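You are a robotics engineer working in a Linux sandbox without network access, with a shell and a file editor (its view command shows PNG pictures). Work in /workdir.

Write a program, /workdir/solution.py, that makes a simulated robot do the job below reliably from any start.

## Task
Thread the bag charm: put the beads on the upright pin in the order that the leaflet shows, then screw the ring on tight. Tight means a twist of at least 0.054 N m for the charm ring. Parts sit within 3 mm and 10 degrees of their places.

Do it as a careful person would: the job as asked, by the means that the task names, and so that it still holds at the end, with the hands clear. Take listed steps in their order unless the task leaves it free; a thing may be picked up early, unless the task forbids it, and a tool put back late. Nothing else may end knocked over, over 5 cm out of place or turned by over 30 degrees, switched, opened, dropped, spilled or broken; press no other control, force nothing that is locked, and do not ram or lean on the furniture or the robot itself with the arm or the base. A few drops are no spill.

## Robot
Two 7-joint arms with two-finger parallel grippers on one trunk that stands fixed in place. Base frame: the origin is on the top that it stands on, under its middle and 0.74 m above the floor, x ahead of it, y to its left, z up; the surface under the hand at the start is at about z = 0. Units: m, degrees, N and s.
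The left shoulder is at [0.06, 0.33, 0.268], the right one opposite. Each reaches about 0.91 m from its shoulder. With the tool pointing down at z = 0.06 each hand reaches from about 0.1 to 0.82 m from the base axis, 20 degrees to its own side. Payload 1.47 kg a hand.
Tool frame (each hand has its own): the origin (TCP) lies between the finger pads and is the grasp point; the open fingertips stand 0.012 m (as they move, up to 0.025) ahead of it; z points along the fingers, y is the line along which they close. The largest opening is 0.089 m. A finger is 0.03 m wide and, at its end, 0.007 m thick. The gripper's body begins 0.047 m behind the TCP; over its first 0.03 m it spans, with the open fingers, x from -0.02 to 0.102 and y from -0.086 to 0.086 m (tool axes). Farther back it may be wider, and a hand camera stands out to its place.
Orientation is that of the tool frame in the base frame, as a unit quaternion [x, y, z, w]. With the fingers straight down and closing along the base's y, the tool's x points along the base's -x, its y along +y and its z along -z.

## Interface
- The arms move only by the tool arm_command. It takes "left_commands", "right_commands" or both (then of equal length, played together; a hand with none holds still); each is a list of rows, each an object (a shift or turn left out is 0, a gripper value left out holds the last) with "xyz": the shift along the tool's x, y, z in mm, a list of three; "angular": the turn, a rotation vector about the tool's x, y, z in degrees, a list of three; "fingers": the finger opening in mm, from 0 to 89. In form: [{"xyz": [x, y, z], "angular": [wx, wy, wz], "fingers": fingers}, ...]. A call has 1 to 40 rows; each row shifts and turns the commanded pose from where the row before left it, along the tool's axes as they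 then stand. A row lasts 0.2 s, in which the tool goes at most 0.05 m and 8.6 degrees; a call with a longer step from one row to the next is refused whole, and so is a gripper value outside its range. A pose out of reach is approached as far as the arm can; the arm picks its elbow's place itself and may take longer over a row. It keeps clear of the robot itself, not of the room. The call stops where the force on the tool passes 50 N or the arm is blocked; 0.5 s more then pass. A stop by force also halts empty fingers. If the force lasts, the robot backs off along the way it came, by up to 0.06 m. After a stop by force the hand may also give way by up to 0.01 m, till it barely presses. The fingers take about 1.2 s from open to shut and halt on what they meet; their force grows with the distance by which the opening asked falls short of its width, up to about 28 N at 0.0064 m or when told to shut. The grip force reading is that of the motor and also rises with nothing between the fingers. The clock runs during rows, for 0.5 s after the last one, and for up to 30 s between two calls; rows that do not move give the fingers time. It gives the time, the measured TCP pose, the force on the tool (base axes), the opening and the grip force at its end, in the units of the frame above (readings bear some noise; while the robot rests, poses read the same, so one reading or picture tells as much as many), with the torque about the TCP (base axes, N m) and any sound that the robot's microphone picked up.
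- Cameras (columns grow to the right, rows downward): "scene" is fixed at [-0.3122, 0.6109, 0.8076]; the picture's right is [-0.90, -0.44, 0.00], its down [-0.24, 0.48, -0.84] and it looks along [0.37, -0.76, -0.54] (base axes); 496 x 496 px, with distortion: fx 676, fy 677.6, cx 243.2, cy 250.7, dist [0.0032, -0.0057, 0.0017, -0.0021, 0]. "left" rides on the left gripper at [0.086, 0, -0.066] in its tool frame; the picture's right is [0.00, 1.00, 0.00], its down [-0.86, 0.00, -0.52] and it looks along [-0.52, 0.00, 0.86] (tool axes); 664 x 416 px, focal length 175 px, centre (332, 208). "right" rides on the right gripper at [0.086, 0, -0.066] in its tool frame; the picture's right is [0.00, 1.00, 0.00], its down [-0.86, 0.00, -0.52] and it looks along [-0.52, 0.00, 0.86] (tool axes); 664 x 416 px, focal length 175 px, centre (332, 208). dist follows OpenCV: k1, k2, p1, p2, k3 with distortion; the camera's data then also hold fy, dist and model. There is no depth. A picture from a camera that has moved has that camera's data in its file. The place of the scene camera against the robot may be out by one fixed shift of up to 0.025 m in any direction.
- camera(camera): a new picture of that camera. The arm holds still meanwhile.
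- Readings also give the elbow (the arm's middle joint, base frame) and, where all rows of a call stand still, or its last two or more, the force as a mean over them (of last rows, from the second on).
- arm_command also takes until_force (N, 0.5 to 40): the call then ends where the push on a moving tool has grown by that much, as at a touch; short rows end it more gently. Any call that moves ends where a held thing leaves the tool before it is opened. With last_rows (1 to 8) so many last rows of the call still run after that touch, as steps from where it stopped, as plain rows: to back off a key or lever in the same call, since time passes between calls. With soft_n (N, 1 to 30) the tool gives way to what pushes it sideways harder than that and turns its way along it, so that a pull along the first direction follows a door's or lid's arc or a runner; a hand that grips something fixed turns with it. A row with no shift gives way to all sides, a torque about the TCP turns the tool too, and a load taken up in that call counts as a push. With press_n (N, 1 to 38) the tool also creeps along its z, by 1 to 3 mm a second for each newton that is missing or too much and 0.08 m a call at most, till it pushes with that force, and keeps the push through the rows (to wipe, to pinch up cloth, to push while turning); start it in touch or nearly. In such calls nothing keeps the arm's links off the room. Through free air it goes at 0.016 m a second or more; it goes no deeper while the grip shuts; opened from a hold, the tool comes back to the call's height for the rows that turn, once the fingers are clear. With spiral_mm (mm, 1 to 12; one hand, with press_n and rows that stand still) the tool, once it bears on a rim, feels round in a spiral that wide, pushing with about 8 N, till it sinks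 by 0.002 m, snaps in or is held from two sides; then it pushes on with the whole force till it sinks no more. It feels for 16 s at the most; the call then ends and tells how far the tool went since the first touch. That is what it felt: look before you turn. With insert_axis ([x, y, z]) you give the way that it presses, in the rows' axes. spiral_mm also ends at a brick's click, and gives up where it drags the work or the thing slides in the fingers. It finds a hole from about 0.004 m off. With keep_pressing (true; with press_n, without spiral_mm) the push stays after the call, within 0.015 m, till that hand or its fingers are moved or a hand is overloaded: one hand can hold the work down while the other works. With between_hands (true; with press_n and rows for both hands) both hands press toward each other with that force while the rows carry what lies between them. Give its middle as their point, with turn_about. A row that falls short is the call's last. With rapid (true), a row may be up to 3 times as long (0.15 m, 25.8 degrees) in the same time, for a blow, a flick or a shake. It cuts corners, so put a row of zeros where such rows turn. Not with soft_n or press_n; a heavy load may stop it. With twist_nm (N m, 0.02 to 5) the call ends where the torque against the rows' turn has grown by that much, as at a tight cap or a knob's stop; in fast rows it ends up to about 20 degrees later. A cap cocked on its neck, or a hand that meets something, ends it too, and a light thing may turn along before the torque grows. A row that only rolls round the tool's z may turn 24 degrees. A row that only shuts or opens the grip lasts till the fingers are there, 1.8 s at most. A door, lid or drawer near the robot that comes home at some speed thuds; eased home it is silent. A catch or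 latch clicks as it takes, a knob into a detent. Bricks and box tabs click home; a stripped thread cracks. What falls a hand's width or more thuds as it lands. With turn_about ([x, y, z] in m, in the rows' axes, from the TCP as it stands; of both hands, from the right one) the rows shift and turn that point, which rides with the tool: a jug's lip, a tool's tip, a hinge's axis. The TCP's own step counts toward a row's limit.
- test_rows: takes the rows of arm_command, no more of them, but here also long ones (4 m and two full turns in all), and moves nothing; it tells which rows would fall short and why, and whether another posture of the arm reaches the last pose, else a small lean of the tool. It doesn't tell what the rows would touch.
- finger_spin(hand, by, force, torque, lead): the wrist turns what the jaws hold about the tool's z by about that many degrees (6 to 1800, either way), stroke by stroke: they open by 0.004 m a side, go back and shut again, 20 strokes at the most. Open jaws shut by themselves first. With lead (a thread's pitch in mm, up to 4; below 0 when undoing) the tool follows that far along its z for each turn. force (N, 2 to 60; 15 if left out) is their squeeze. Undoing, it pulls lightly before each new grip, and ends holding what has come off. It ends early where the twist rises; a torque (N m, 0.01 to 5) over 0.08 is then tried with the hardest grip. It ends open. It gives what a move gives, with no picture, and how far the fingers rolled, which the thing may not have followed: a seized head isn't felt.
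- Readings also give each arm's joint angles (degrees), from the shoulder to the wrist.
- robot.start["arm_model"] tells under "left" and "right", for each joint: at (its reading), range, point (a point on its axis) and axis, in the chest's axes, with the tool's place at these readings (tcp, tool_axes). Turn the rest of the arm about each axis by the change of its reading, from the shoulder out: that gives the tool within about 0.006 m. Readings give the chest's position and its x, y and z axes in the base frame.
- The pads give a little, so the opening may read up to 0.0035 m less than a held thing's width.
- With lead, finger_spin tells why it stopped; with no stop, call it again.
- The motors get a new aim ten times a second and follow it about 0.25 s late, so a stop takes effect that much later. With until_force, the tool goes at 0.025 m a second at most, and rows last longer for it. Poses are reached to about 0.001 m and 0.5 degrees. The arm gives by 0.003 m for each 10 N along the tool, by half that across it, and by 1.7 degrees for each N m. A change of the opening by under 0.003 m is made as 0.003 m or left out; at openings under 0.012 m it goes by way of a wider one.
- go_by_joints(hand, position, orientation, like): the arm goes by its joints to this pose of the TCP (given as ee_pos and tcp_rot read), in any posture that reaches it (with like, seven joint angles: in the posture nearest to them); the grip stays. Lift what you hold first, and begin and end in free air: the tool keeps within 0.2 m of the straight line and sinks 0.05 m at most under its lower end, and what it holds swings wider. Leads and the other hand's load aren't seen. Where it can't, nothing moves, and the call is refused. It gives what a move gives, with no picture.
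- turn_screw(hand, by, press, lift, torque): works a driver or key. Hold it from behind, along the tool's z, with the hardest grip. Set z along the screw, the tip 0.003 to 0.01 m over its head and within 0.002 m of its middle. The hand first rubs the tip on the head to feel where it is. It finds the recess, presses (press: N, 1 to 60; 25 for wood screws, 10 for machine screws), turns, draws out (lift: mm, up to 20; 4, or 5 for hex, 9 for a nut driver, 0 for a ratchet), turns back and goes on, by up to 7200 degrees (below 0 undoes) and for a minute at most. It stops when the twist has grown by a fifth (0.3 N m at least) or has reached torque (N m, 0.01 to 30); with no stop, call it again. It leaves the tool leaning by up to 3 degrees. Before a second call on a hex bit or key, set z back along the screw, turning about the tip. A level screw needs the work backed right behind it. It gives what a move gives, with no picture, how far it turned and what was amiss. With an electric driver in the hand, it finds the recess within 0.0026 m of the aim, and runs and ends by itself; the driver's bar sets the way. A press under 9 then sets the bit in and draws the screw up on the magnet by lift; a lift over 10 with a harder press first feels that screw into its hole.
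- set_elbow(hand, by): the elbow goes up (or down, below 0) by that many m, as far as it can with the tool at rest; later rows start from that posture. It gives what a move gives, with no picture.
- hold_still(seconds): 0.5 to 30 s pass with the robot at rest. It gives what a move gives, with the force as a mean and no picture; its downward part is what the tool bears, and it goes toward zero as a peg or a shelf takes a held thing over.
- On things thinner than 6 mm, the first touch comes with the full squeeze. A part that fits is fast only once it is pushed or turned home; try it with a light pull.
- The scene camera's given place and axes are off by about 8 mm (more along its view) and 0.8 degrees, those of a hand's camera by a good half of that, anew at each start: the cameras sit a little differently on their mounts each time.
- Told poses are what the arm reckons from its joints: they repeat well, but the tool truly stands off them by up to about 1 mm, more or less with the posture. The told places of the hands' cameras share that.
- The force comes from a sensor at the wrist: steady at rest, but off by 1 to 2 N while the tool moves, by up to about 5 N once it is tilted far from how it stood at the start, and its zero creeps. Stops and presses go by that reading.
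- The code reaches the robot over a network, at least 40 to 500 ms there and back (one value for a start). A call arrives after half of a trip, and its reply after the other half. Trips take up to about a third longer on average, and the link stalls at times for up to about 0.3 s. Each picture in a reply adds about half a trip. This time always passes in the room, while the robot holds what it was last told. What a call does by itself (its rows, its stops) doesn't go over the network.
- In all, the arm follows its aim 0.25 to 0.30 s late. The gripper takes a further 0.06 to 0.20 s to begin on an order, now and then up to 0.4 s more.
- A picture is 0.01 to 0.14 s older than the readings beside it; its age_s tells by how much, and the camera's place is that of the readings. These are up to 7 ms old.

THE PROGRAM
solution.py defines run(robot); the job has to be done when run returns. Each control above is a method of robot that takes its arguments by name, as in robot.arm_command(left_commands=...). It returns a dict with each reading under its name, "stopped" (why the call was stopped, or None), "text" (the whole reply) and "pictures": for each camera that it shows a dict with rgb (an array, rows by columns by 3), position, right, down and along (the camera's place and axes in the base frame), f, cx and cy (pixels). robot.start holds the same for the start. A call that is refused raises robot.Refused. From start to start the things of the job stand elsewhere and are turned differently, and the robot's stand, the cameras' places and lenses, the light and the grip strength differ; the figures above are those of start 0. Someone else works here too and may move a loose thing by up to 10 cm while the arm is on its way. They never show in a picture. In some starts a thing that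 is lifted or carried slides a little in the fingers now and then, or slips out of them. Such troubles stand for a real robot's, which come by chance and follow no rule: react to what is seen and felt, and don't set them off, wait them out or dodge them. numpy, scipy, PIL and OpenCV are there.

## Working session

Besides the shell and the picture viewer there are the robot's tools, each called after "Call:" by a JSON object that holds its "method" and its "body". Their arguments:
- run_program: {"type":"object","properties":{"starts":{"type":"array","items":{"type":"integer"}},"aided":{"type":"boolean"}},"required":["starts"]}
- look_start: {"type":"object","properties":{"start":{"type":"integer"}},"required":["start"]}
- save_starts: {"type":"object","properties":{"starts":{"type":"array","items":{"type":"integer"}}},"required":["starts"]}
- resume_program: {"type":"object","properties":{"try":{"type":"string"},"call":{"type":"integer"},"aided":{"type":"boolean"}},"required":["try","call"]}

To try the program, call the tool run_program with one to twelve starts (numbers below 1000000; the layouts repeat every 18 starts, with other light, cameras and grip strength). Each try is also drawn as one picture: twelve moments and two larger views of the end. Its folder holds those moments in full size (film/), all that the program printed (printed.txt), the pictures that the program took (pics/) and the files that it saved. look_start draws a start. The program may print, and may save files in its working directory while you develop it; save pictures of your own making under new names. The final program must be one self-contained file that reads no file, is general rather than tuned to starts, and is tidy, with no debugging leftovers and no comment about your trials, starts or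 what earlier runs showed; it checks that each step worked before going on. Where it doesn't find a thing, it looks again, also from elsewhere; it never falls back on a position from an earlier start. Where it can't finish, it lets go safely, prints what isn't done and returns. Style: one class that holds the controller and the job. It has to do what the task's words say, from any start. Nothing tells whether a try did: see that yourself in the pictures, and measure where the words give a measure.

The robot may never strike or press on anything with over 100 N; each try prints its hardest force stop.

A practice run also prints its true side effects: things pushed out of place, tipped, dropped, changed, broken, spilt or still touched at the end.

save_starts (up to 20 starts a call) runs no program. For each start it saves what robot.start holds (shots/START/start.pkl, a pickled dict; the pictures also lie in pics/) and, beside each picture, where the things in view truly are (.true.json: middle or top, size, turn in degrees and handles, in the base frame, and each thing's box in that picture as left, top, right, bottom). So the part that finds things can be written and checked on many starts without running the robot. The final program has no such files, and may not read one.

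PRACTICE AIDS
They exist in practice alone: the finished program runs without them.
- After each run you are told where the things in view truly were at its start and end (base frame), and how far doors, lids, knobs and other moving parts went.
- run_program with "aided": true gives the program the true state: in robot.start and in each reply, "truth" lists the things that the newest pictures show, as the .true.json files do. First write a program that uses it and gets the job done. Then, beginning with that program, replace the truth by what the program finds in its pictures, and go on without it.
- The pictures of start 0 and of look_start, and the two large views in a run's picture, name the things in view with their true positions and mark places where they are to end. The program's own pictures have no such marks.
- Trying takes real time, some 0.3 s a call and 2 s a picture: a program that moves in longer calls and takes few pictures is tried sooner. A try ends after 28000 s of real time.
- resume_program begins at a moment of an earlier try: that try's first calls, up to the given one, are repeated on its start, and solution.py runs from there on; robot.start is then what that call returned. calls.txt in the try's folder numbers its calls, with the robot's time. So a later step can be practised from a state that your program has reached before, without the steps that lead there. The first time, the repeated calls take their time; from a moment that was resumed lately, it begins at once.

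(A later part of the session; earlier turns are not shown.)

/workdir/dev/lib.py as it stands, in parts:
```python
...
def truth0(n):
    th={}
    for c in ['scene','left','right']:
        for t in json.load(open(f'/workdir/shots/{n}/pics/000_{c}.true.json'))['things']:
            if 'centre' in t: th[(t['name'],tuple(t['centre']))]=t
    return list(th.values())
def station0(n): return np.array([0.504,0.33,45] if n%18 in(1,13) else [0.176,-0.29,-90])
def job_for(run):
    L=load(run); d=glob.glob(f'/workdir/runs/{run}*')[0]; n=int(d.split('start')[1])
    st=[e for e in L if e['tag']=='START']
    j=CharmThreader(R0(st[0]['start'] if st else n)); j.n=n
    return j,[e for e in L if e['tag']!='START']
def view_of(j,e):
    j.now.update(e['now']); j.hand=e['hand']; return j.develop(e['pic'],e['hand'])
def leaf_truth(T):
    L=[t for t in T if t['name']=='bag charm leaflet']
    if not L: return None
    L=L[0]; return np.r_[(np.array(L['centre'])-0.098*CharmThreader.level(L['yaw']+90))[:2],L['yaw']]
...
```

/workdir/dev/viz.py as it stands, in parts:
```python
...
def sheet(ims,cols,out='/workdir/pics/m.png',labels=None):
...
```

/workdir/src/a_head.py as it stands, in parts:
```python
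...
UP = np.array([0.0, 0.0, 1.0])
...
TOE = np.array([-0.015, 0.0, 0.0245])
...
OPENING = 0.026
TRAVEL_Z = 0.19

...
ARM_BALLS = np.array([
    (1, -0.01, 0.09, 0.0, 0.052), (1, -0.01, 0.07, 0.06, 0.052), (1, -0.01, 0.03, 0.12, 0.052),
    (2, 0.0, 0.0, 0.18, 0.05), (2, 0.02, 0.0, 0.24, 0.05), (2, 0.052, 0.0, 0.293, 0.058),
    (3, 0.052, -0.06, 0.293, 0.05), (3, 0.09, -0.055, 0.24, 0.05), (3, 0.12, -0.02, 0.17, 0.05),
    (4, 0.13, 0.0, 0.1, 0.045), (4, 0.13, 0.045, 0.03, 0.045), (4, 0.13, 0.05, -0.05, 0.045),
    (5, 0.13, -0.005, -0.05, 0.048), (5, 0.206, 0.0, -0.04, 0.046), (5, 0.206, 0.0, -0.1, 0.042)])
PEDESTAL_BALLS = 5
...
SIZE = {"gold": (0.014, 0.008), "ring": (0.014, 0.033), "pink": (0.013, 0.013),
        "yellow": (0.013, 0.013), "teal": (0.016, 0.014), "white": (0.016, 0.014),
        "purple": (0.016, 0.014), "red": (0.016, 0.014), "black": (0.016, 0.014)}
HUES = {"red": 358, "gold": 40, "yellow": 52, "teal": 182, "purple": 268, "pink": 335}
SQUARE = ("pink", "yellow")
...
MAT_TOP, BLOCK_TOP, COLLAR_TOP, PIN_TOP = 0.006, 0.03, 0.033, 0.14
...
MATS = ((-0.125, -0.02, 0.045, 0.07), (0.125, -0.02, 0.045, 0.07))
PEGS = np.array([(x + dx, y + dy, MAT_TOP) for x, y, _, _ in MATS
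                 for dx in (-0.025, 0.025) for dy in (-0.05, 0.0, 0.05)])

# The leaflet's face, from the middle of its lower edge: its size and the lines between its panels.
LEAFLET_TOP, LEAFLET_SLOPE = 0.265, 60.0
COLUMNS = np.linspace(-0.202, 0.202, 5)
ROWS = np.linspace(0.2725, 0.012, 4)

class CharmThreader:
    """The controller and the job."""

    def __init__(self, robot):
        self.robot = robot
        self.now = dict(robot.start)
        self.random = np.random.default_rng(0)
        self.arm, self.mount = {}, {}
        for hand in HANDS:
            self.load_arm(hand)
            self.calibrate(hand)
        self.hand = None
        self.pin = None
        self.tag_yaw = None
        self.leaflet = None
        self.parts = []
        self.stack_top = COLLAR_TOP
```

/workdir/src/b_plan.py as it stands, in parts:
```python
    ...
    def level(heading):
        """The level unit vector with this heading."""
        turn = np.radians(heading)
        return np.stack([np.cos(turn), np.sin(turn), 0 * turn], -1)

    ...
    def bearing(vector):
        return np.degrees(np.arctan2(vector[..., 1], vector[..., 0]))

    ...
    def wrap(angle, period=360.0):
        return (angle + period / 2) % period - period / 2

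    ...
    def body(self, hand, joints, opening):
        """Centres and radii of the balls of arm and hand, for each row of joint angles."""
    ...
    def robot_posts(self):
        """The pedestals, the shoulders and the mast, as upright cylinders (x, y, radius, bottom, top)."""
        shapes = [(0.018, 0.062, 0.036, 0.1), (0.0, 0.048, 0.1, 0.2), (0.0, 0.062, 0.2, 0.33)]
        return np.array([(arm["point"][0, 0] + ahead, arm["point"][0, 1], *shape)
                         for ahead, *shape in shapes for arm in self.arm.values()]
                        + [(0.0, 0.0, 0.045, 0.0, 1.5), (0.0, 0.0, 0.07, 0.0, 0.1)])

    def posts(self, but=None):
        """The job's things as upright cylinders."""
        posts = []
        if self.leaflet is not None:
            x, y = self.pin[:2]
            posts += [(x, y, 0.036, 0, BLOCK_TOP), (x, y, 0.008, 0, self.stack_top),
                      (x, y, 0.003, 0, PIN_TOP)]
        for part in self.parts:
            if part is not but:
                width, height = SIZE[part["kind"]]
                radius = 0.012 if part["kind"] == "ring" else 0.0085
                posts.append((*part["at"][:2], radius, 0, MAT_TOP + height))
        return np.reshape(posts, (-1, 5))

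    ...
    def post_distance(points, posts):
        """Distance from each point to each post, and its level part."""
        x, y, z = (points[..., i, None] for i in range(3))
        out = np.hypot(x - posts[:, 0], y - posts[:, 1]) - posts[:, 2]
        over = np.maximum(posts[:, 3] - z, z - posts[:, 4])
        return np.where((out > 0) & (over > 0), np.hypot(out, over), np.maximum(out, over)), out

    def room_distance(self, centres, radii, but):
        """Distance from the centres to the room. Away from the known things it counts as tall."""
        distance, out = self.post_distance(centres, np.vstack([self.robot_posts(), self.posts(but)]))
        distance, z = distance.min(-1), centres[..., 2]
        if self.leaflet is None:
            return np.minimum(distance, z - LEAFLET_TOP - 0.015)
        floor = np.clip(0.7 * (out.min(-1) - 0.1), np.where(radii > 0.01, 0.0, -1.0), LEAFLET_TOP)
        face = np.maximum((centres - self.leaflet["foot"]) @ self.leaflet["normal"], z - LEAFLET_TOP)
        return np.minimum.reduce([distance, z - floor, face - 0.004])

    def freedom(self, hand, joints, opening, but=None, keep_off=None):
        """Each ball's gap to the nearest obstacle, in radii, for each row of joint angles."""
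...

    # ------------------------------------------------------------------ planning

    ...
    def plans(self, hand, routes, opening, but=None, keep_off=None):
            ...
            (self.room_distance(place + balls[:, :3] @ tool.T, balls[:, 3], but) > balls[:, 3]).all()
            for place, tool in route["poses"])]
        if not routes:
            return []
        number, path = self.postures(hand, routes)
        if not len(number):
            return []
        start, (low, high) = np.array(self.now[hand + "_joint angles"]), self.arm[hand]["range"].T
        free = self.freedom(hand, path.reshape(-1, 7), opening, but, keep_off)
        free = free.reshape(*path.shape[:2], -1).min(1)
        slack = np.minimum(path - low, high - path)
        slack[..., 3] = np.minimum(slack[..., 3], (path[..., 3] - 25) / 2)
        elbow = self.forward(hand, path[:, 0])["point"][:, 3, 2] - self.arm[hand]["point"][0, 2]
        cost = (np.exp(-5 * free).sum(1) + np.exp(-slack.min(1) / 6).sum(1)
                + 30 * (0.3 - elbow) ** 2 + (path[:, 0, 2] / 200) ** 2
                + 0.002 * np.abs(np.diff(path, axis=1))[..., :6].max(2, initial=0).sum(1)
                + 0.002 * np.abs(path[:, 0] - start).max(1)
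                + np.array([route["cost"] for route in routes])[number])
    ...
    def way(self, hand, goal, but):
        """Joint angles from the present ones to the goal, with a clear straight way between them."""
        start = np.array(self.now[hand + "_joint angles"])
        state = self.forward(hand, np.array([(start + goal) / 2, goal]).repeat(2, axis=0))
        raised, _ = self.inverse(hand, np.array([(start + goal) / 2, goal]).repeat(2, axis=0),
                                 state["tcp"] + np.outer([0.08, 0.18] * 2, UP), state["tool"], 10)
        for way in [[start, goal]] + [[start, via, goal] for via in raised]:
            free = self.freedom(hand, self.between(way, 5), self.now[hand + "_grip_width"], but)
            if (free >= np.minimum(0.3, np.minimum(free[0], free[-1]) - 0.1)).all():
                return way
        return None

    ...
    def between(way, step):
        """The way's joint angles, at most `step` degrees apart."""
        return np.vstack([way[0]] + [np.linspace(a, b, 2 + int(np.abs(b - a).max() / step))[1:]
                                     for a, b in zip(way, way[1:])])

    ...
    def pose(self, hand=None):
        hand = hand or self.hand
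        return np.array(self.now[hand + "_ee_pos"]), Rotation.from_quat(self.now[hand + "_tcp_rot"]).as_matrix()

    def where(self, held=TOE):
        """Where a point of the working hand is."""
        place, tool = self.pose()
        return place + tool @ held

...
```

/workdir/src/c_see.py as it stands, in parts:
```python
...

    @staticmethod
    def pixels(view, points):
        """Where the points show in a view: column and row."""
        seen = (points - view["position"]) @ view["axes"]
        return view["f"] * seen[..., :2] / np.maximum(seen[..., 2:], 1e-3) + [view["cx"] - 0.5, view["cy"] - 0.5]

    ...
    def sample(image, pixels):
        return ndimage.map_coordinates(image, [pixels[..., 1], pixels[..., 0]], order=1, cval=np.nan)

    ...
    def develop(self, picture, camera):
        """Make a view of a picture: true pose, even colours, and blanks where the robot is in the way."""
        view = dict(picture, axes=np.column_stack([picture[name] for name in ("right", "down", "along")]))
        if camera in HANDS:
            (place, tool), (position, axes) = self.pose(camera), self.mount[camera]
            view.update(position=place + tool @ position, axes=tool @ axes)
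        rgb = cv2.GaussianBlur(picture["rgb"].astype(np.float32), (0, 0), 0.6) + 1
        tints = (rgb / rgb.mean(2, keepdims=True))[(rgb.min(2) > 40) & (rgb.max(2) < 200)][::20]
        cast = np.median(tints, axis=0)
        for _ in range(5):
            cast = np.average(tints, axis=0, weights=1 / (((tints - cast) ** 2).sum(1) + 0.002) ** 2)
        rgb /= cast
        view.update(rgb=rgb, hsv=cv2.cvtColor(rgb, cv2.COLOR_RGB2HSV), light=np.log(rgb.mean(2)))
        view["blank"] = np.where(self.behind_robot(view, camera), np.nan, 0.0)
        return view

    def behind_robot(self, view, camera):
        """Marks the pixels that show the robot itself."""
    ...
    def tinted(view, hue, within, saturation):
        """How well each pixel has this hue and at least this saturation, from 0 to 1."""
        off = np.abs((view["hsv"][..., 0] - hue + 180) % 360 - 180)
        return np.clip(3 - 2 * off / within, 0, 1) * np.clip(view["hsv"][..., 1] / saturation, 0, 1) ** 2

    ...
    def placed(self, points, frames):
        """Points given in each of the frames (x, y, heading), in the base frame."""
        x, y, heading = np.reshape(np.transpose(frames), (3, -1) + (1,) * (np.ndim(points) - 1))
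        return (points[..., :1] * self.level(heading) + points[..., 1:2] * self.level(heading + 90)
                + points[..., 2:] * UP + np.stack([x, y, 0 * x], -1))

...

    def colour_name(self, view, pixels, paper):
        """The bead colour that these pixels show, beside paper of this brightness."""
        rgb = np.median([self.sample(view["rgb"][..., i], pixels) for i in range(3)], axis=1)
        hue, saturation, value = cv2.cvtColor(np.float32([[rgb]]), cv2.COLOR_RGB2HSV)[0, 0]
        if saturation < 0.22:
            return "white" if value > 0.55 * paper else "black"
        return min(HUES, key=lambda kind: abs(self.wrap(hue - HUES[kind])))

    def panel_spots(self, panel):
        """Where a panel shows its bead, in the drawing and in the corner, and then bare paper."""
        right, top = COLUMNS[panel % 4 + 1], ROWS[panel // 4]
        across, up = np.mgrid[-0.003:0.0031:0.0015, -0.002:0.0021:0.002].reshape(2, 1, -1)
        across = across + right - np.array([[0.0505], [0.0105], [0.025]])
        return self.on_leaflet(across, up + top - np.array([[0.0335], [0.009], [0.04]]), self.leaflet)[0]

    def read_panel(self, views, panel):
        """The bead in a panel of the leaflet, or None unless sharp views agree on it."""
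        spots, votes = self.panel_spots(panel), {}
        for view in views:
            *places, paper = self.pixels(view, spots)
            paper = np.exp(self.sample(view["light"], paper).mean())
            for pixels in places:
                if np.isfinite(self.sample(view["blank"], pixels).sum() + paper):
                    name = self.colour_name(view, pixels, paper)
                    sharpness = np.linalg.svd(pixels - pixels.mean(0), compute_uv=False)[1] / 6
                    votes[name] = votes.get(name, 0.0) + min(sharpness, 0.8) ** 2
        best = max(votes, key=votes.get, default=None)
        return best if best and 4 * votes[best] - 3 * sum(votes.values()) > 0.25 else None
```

```bash
cd /workdir && cat > /tmp/a.py <<'E'
import sys; sys.path.insert(0,'/workdir/dev')
from lib import *
j,L=job_for('015'); pin=np.r_[station0(5)[:2],0]; ims=[]; hs=[]
for e in L:
    if not e['tag'].startswith('sight'): continue
    v=view_of(j,e); side=j.level(j.bearing(pin-v['position'])+90)
    s,z=np.meshgrid(np.arange(-0.01,0.01,0.00025),np.arange(0.152,0.09,-0.00025))
    px=j.pixels(v,pin+s[...,None]*side+z[...,None]*UP).astype(np.float32)
    ims.append(cv2.remap(e['pic']['rgb'],px[...,0],px[...,1],cv2.INTER_CUBIC)*1.6-40)
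    tool=j.pose()[1]; h=j.bearing(tool[:,0])
    s,a=np.meshgrid(np.arange(-0.01,0.01,0.00025),np.arange(0.016,-0.016,-0.00025))
    px=j.pixels(v,j.where()+0.006*UP+s[...,None]*j.level(h-90)+a[...,None]*j.level(h)).astype(np.float32)
    im=cv2.remap(e['pic']['rgb'],px[...,0],px[...,1],cv2.INTER_CUBIC)*1.8; im[63:65,39:41]=(0,255,0)
    ims[-1]=np.vstack([ims[-1],im])
sheet(ims,18)
E
python /tmp/a.py
```

```text
(no output)
```

View /workdir/pics/m.png

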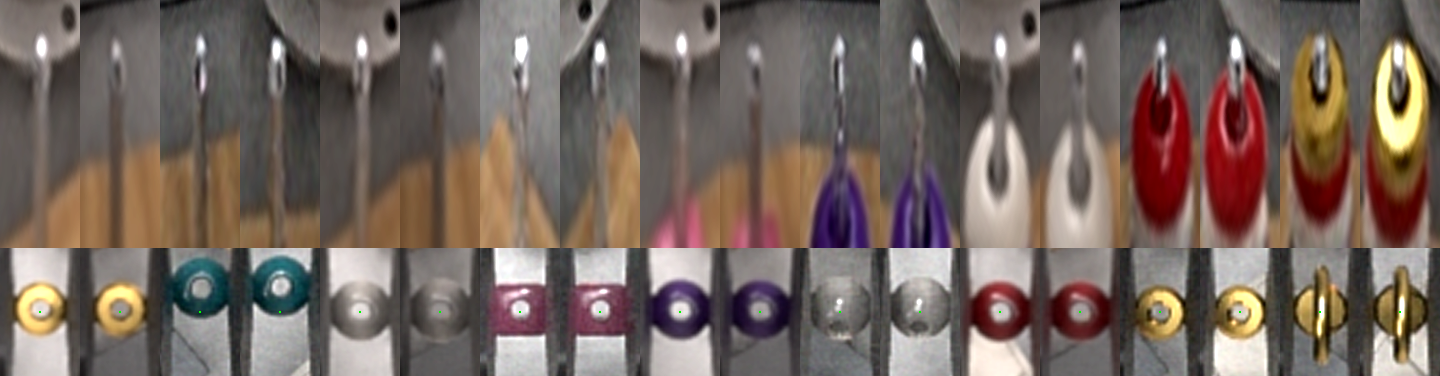

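```bash
cd /workdir && python - <<'E'
s=open('src/c_see.py').read()
s=s.replace('''        rgb /= cast
        view.update(rgb=rgb, hsv=cv2.cvtColor(rgb, cv2.COLOR_RGB2HSV), light=np.log(rgb.mean(2)))
        view["blank"] = np.where(self.behind_robot(view, camera), np.nan, 0.0)
        return view
''','''        view.update(self.layers(rgb / cast))
        view["blank"] = np.where(self.behind_robot(view, camera), np.nan, 0.0)
        return view

    @staticmethod
    def layers(rgb):
        rgb = np.nan_to_num(rgb, nan=1.0).astype(np.float32)
        return {"rgb": rgb, "hsv": cv2.cvtColor(rgb, cv2.COLOR_RGB2HSV), "light": np.log(rgb.mean(2))}

    def colours_at(self, view, points):
        pixels = self.pixels(view, points)
        return np.stack([self.sample(view["rgb"][..., i], pixels) for i in range(3)], -1)
''')
a=s.index('    def colour_name'); b=s.index('    def panel_spots')
s=s[:a]+'''    def colour_name(self, rgb, paper):
        """The bead colour that this is, beside paper of that colour."""
        hue, saturation, value = self.layers(rgb[None, None])["hsv"][0, 0]
        if saturation < 0.22:
            return "white" if value > 0.55 * paper.mean() else "black"
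        return min(HUES, key=lambda kind: abs(self.wrap(hue - HUES[kind])))

'''+s[b:]
a=s.index('    def read_panel')
s=s[:a]+'''    def read_panel(self, views, panel):
        """The bead in a panel of the leaflet, or None unless sharp views agree on it."""
        (*spots, paper), votes = self.panel_spots(panel), {}
        for view in views:
            for spot in spots:
                pixels = self.pixels(view, np.vstack([spot, paper]))
                if np.isfinite(self.sample(view["blank"], pixels)).all():
                    name = self.colour_name(*np.median(self.colours_at(view, np.array([spot, paper])), axis=1))
                    sharpness = np.linalg.eigvalsh(np.cov(pixels[:len(spot)].T))[0]
                    votes[name] = votes.get(name, 0.0) + min(sharpness, 1.5)
        best = max(votes, key=votes.get, default=None)
        return best if best and 4 * votes[best] - 3 * sum(votes.values()) > 0.6 else None

    # ------------------------------------------------------------------ parts

    def ground_at(self, point):
        """The height of what a part at this point stands on."""
        x, y = self.level(self.station[2] + np.array([0, 90])) @ (point - self.pin)
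        return MAT_TOP if any(abs(x - m[0]) < m[2] + 0.001 and abs(y - m[1]) < m[3] + 0.001 for m in MATS) else 0.0

    def in_sight(self, eye, points):
        """Which of the points neither the leaflet, the pin nor a post of the robot hides from the eye."""
        line = points + np.linspace(0.03, 0.9, 40)[:, None, None] * (eye - points)
        posts = np.vstack([self.robot_posts(), self.pin_posts()])
        clear = self.post_distance(line, posts)[0].min(-1) > 0
        if self.leaflet is not None:
            clear &= self.leaflet_distance(line, self.leaflet) > 0
        return clear.all(0)

    def solids(self, kind, yaw):
        """A part as convex clouds of points, about the middle of its foot."""
        width, height = SIZE[kind]
        rim = self.level(np.arange(0, 360, 20))
        if kind in SQUARE:
            rim = np.sqrt(2) * self.level(yaw + np.arange(45, 360, 90))
        elif kind == "ring":
            spokes = self.level(np.arange(0, 361, 30))
            loop = 0.0097 * (spokes[:, :1] * self.level(yaw) + spokes[:, 1:2] * UP) + 0.0215 * UP
            wire = loop[:, None] + 0.0018 * rim
            return [np.vstack([width / 2 * rim, width / 2 * rim + 0.01 * UP]), *np.hstack([wire[:-1], wire[1:]])]
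        elif kind != "gold":
            return [np.vstack([np.sqrt(width ** 2 / 4 - z ** 2) * rim + (height / 2 + z) * UP
                               for z in np.linspace(-height / 2, height / 2, 7)])]
        return [np.vstack([width / 2 * rim, width / 2 * rim + height * UP])]

    def silhouette(self, kind, yaw, eye):
        """How a part covers the level MAP_LIFT over its foot, in mm, seen from an eye that far from the foot."""
        canvas = np.zeros((4 * 65, 4 * 65), np.uint8)
        for cloud in self.solids(kind, yaw):
            flat = eye[:2] + (cloud - eye)[:, :2] * (eye[2] - MAP_LIFT) / (eye[2] - cloud[:, 2:])
            cv2.fillConvexPoly(canvas, cv2.convexHull(np.int32(16 * (4000 * flat + 129.5))), 255, shift=4)
        return cv2.GaussianBlur(cv2.resize(canvas, (65, 65), interpolation=cv2.INTER_AREA) / np.float32(255), (0, 0), 1)

    def colour_maps(self, view, middle, reach):
        """A level grid of points, 1 mm apart, and how much each colour of part shows at them."""
        steps = np.arange(-reach, reach + 1) / 1000
        grid = middle + np.stack(np.meshgrid(steps, steps, [MAP_LIFT]), -1)[:, :, 0]
        flat = self.layers(self.colours_at(view, grid))
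        seen = np.isfinite(self.sample(view["blank"], self.pixels(view, grid)))
        plain = np.clip(2 - flat["hsv"][..., 1] / 0.2, 0, 1)
        around = cv2.medianBlur(np.uint8(40 * flat["light"]), 33) / 40
        maps = {("white",): plain * np.clip((flat["light"] - around) / 0.35, 0, 1),
                ("black",): plain * np.clip((around - flat["light"]) / 0.6, 0, 1),
                ("gold", "yellow", "ring"): self.tinted(flat, 46, 16, 0.4)}
        maps.update({(kind,): self.tinted(flat, HUES[kind], within, 0.45)
                     for kind, within in (("red", 9), ("pink", 9), ("teal", 25), ("purple", 25))})
        return grid - MAP_LIFT * UP, {kinds: np.float32(shown * seen) for kinds, shown in maps.items()}

    def match(self, view, shown, foot, kinds):
        """The kind, place and yaw of the part that best explains a patch of a colour map about this foot."""
        eye, found = view["position"] - foot, []
        for kind in kinds:
            for yaw in range(0, 180 if kind == "ring" else 90 if kind in SQUARE else 1, 5):
                shape = self.silhouette(kind, yaw, eye)
                overlap = cv2.matchTemplate(shown, shape, cv2.TM_CCORR)
                row, column = np.add(np.unravel_index(overlap[1:-1, 1:-1].argmax(), overlap[2:, 2:].shape), 1)
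                near = overlap[row - 1:row + 2, column - 1:column + 2]
                nudge = [(c - a) / max(2 * (2 * b - a - c), 1.0) for a, b, c in (near[1], near[:, 1])]
                shift = np.clip(nudge, -1, 1) + [column, row] - len(overlap) // 2
                found.append({"kind": kind, "yaw": yaw, "at": foot + np.r_[shift, 0] / 1000, "range": np.linalg.norm(eye),
                              "likeness": 2 * near[1, 1] / ((shape ** 2).sum() + (shown ** 2).sum())})
        return max(found, key=lambda part: part["likeness"])

    def find_parts(self, view, middle, reach):
        """The parts that a view shows within `reach` mm of the middle, standing at its height."""
        grid, maps = self.colour_maps(view, middle, reach + 40)
        found = []
        for kinds, shown in maps.items():
            blobs, _ = ndimage.label(ndimage.gaussian_filter(shown, 1.5) > 0.35)
            spot = ndimage.gaussian_filter(shown, 4) - ndimage.gaussian_filter(shown, 11)
            peaks = (spot == ndimage.maximum_filter(spot, 25)) & (spot > 0.22) & (blobs > 0)
            for row, column in np.argwhere(peaks[40:-40, 40:-40]):
                window, foot = np.s_[row:row + 81, column:column + 81], grid[row + 40, column + 40]
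                own = ndimage.binary_dilation(blobs[window] == blobs[row + 40, column + 40], iterations=2)
                patch = shown[window] * own
                found.append(self.match(view, np.maximum(patch, ndimage.binary_fill_holes(patch > 0.6)), foot, kinds))
        return [part for part in found if part["likeness"] > 0.5]

    def mirror_line(self, strip, reach, turned=False):
        """The column about which a strip is most like its mirror image, from its middle; and how like."""
        slope = np.tanh(np.nan_to_num(ndimage.gaussian_filter(np.log(strip), (2, 1, 0), order=(0, 1, 0))) / 0.03)
        other = slope[::-1] if turned else slope
        columns = np.arange(reach, strip.shape[1] - reach)
        likeness = -np.mean([slope[:, columns - k] * other[:, columns + k] for k in range(2, reach + 1)], (0, 1, 3))
        return columns[likeness.argmax()] - strip.shape[1] // 2, likeness.max()

    def pin_offset(self, view):
        """The level direction across a view of the pin, how far along it the pin's end stands, and how surely."""
        across = self.level(self.bearing(self.pin - view["position"]) + 90)
        up, out = STRIP_STEP * np.mgrid[-110:20:3, -45:46][..., None]
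        column, likeness = self.mirror_line(self.colours_at(view, self.pin + up * UP + out * across), 12)
        return across, column * STRIP_STEP, likeness

    def held_offset(self, view, kind, foot):
        """How far ahead of its assumed place the held part is, and how surely."""
        heading = self.bearing(self.pose()[1][:, 0])
        left, ahead = STRIP_STEP * np.mgrid[-26:27, -110:111][..., None]
        points = self.where(foot) + 0.007 * UP + ahead * self.level(heading) + left * self.level(heading + 90)
        column, likeness = self.mirror_line(self.colours_at(view, points), 62 if kind == "ring" else 44, True)
        return column * STRIP_STEP, likeness
'''
open('src/c_see.py','w').write(s)
s=open('src/a_head.py').read()
s=s.replace('''

class CharmThreader''','''
# Parts are sought on a level this far over their feet; fine strips are sampled in these steps.
MAP_LIFT, STRIP_STEP = 0.007, 0.0002


class CharmThreader''')
s=s.replace('''        self.pin = None
        self.tag_yaw = None
''','''        self.station = None
''')
s=s.replace('''        self.stack_top = COLLAR_TOP
''','''        self.stack_top = COLLAR_TOP

    @property
    def pin(self):
        """The pin's tip, in the middle of its play."""
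        return np.r_[self.station[:2], PIN_TOP]
''')
s=s.replace('TRAVEL_Z = 0.19','TRAVEL_Z, SURVEY_Z = 0.19, 0.32')
s=s.replace("(x + dx, y + dy, MAT_TOP)","(x + dx, y + dy, MAT_TOP + 0.004)")
s=s.replace('''

# The leaflet's face''','''
OTHER_LEAFLETS, BACK_LIMIT = 0.19, 0.44

# The leaflet's face''')
open('src/a_head.py','w').write(s)

s=open('src/b_plan.py').read()
a=s.index('    def posts(self'); b=s.index('    @staticmethod\n    def post_distance')
s=s[:a]+'''    def pin_posts(self):
        return np.array([(*self.pin[:2], radius, 0.0, top)
                         for radius, top in ((0.036, BLOCK_TOP), (0.008, self.stack_top), (0.003, PIN_TOP))])

    def posts(self, but=None):
        """The job's things as upright cylinders. The mats and the part `but` only mark known ground."""
        posts = [(x, y, 0.06, -1, -1) for x, y, _ in self.placed(np.array(MATS)[:, :3], self.station)[0]]
        for part in self.parts:
            top = -1 if part is but else part["at"][2] + SIZE[part["kind"]][1]
            posts.append((*part["at"][:2], 0.012 if part["kind"] == "ring" else 0.0085, -1, top))
        return np.vstack([self.pin_posts(), posts])

'''+s[b:]
a=s.index('    def room_distance'); b=s.index('    # ------------------------------------------------------------------ planning')
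s=s[:a]+'''    def leaflet_distance(self, points, frame):
        """Distance to a leaflet with this frame, and to all that stands in line with it or behind it."""
        slope = np.radians(LEAFLET_SLOPE)
        normal = np.cos(slope) * UP - np.sin(slope) * self.level(frame[2] + 90)
        return np.maximum((points - [frame[0], frame[1], 0]) @ normal, points[..., 2] - LEAFLET_TOP)

    def room_distance(self, centres, radii, but):
        """Distance from the centres to the room. Away from the known things it counts as tall."""
        z = centres[..., 2]
        if self.leaflet is None:
            return np.minimum(self.post_distance(centres, self.robot_posts())[0].min(-1), z - LEAFLET_TOP - 0.015)
        distance, out = self.post_distance(centres, np.vstack([self.robot_posts(), self.posts(but)]))
        floor = np.clip(0.7 * (out.min(-1) - 0.1), np.where(radii > 0.01, 0.0, -1.0), LEAFLET_TOP)
        back = self.level(self.station[2] + 90)
        return np.minimum.reduce([distance.min(-1), z - floor, BACK_LIMIT - (centres - self.pin) @ back,
                                  self.leaflet_distance(centres, self.leaflet) - 0.006,
                                  self.leaflet_distance(centres, self.station + OTHER_LEAFLETS * back)])

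    def gaps(self, hand, joints, opening, but=None, keep_off=None):
        """Each ball's gap to the nearest obstacle, for each row of joint angles; and the balls' radii."""
        centres, radii = self.body(hand, joints, opening)
        distance = self.room_distance(centres, radii, but)
        distance[:, :PEDESTAL_BALLS - 1] = 1.0
        far = len(ARM_BALLS) - 4
        own = np.linalg.norm(centres[:, far:, None] - centres[:, None, :PEDESTAL_BALLS], axis=3)
        distance[:, far:] = np.minimum(distance[:, far:], (own - radii[:PEDESTAL_BALLS]).min(2) - 0.02)
        if keep_off is not None:
            distance = np.minimum(distance, keep_off.query(centres)[0] - 0.05)
        return distance - radii, radii

'''+s[b:]
s=s.replace('''        free = self.freedom(hand, path.reshape(-1, 7), opening, but, keep_off)
''','''        free = np.divide(*self.gaps(hand, path.reshape(-1, 7), opening, but, keep_off))
''')
s=s.replace('''            free = self.freedom(hand, self.between(way, 5), self.now[hand + "_grip_width"], but)
            if (free >= np.minimum(0.3, np.minimum(free[0], free[-1]) - 0.1)).all():''','''            gaps, _ = self.gaps(hand, self.between(way, 2), self.now[hand + "_grip_width"], but)
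            if (gaps >= np.minimum(0.02, np.minimum(gaps[0], gaps[-1]) - 0.004)).all():''')
open('src/b_plan.py','w').write(s)
E
cat >> dev/lib.py <<'E'
def tparts(T):
    out=[]
    for t in T:
        if 'bead' in t['name'] or t['name']=='charm ring':
            k='ring' if 'ring' in t['name'] else t['name'].split()[0]
            out.append(dict(kind=k,at=np.array(t['centre']),yaw=t.get('yaw',0),tilt=t.get('tilt',0)))
    return out
E
cat > /tmp/a.py <<'E'
import sys; sys.path.insert(0,'/workdir/dev')
from lib import *
j,L=job_for('015'); j.station=station0(5); j.leaflet=leaf_truth(truth0(5))
for e in L[2:64]:
    v=view_of(j,e); tag=e['tag'].split(); T=tparts(e['truth'])
    if tag[0] in('over','mat') or e['tag'] in('hover pink','hover ring','hover teal'):
        t=time.time(); P=j.find_parts(v,j.pin*[1,1,0]+MAT_TOP*UP,220); print(e['tag'],'%.1fs'%(time.time()-t),len(T))
        for p in P:
            if not j.in_sight(v['position'],p['at'][None])[0]: continue
            q=min(T,key=lambda q:np.linalg.norm((q['at']-p['at'])[:2])); d=(p['at']-q['at'])[:2]*1000
            print('    %s/%s %.2f r%.2f (%.1f %.1f) y%d'%(p['kind'],q['kind'],p['likeness'],p['range'],*d,j.wrap(p['yaw']-q['yaw'],180 if p['kind']=='ring' else 90) if p['kind'] in('ring','pink','yellow') else 0),end=';')
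        print()
    if tag[0]=='sight':
        foot=TOE-0.0015*UP@j.pose()[1]
        print(e['tag'],'pin %.1f %.2f'%tuple(np.array(j.pin_offset(v)[1:])*[1000,1]),'held %.1f %.2f'%tuple(np.array(j.held_offset(v,tag[1],foot))*[1000,1]))
E
python /tmp/a.py
```

```text
over 1.6s 11
    white/gold 0.84 r0.52 (-0.0 1.0) y0;    white/ring 0.55 r0.52 (81.1 -34.5) y0;    white/white 0.95 r0.49 (-2.6 0.6) y0;    white/purple 0.75 r0.48 (-76.6 -107.1) y0;    white/red 0.64 r0.44 (15.8 -43.4) y0;    white/red 0.75 r0.45 (64.3 -22.2) y0;    white/purple 0.87 r0.45 (-12.0 -6.5) y0;    white/white 0.96 r0.44 (-2.0 1.3) y0;    white/white 0.73 r0.44 (-10.9 38.0) y0;    black/gold 0.75 r0.52 (-14.0 3.7) y0;    black/black 0.95 r0.44 (-0.9 1.2) y0;    black/purple 0.84 r0.45 (-23.2 7.2) y0;    black/red 0.88 r0.45 (73.8 -6.2) y0;    gold/gold 0.86 r0.52 (-0.8 1.2) y0;    yellow/yellow 0.98 r0.51 (-0.7 0.8) y30;    gold/ring 0.97 r0.50 (-1.6 -0.7) y0;    gold/gold 0.99 r0.44 (-0.9 0.6) y0;    red/red 0.98 r0.44 (-1.8 1.0) y0;    pink/pink 0.84 r0.51 (-0.4 2.0) y5;
mat 1.6s 11
    white/ring 0.61 r0.44 (81.6 -32.1) y0;    white/ring 0.54 r0.42 (79.0 -14.8) y0;    white/white 0.72 r0.40 (-0.6 -0.6) y0;    white/teal 0.76 r0.42 (-125.5 77.3) y0;    white/purple 0.88 r0.32 (14.4 23.1) y0;    white/red 0.81 r0.31 (38.3 11.8) y0;    white/white 0.85 r0.31 (1.4 -1.0) y0;    white/white 0.80 r0.31 (4.3 37.6) y0;    white/gold 0.70 r0.31 (3.8 21.0) y0;    white/white 0.63 r0.32 (-57.2 40.5) y0;    white/gold 0.62 r0.32 (67.6 28.2) y0;    black/teal 0.72 r0.39 (-102.0 100.0) y0;    black/black 0.99 r0.31 (-0.2 0.9) y0;    black/red 0.52 r0.31 (20.6 -12.7) y0;    black/purple 0.69 r0.32 (7.4 39.4) y0;    black/gold 0.75 r0.31 (46.6 -9.0) y0;    gold/yellow 0.96 r0.42 (-0.2 -0.7) y0;    ring/ring 0.96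 r0.40 (-0.9 0.3) y-2;    gold/gold 0.98 r0.31 (0.4 0.2) y0;    red/red 0.95 r0.31 (-1.2 0.5) y0;    pink/pink 0.70 r0.43 (0.6 2.9) y5;    purple/purple 0.96 r0.32 (0.2 -0.2) y0;
mat 1.4s 11
    white/gold 0.80 r0.35 (-0.3 2.1) y0;    white/ring 0.52 r0.36 (81.3 -32.1) y0;    white/white 0.96 r0.32 (-1.3 -0.7) y0;    white/ring 0.55 r0.31 (33.8 98.4) y0;    white/red 0.57 r0.32 (53.9 -113.0) y0;    white/purple 0.66 r0.33 (-14.9 -69.6) y0;    black/gold 0.71 r0.35 (-12.7 1.1) y0;    black/ring 0.52 r0.31 (10.1 79.2) y0;    black/ring 0.79 r0.31 (39.5 114.1) y0;    gold/gold 0.84 r0.35 (0.9 0.2) y0;    yellow/yellow 0.97 r0.34 (-0.5 0.3) y15;    ring/ring 0.96 r0.33 (-1.1 0.1) y-2;    pink/pink 0.87 r0.34 (-0.0 0.9) y0;
sight gold pin 0.4 0.46 held 1.0 0.17
sight gold pin -1.0 0.18 held 0.8 0.23
hover teal 1.8s 11
    white/pink 0.61 r0.26 (100.9 -49.4) y0;    white/white 0.97 r0.19 (-0.8 1.0) y0;    white/teal 0.82 r0.25 (-123.7 73.8) y0;    white/red 0.57 r0.43 (61.6 94.0) y0;    black/teal 0.55 r0.22 (-97.2 52.2) y0;    gold/gold 0.96 r0.18 (0.0 0.3) y0;    gold/yellow 0.67 r0.18 (-5.1 0.7) y0;    ring/ring 0.92 r0.20 (-1.1 0.9) y-7;    red/red 0.98 r0.34 (-0.8 -0.0) y0;    pink/pink 0.54 r0.20 (3.0 3.4) y-5;    teal/teal 0.99 r0.18 (0.0 0.9) y0;
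sight teal pin 0.6 0.21 held 6.0 0.29
sight teal pin -0.6 0.44 held 6.6 0.34
sight white pin 0.4 0.47 held 0.2 0.19
sight white pin -0.6 0.16 held 0.2 0.09
hover pink 1.5s 10
    white/yellow 0.88 r0.18 (-3.0 -31.8) y0;    white/pink 0.64 r0.18 (13.4 -25.9) y0;    white/pink 0.79 r0.18 (-14.0 -23.8) y0;    white/ring 0.54 r0.20 (79.0 -10.5) y0;    white/ring 0.56 r0.21 (79.3 -2.5) y0;    white/white 0.97 r0.20 (-0.3 1.3) y0;    black/yellow 0.65 r0.18 (-4.8 -49.1) y0;    black/pink 0.63 r0.18 (41.1 -41.8) y0;    black/purple 0.53 r0.34 (6.1 -18.6) y0;    black/red 0.91 r0.34 (-43.8 -22.4) y0;    gold/gold 0.97 r0.20 (1.1 0.2) y0;    yellow/yellow 0.98 r0.18 (0.5 1.1) y0;    gold/ring 0.98 r0.19 (-0.1 1.7) y0;    red/red 0.97 r0.36 (0.7 -0.4) y0;    pink/pink 0.97 r0.18 (0.7 1.1) y0;    purple/purple 0.95 r0.36 (1.2 -1.1) y0;
sight pink pin 1.0 0.20 held 0.6 0.23
sight pink pin 0.2 0.26 held 0.6 0.25
sight purple pin 0.6 0.35 held 0.6 0.51
sight purple pin -1.2 0.18 held 0.8 0.42
sight white pin -1.0 0.20 held -6.0 0.10
sight white pin -0.6 0.36 held -3.6 0.15
sight red pin 0.0 0.46 held 0.4 0.45
sight red pin -0.4 0.18 held 0.4 0.36
sight gold pin -0.2 0.33 held 0.0 0.13
sight gold pin -1.6 0.43 held 0.0 0.17
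hover ring 1.5s 11
    white/ring 0.51 r0.18 (10.2 -59.0) y0;    white/yellow 0.59 r0.18 (32.1 -24.3) y0;    white/yellow 0.74 r0.19 (-9.5 -22.8) y0;    white/ring 0.81 r0.18 (50.4 -54.4) y0;    white/ring 0.54 r0.19 (67.7 -36.9) y0;    black/ring 0.58 r0.18 (39.7 -42.5) y0;    black/yellow 0.51 r0.18 (5.6 -6.0) y0;    black/ring 0.82 r0.19 (54.6 34.3) y0;    yellow/yellow 0.95 r0.18 (-0.7 1.1) y-5;    ring/ring 0.96 r0.18 (-0.7 1.0) y-7;    purple/black 0.63 r0.33 (4.5 21.0) y0;
```

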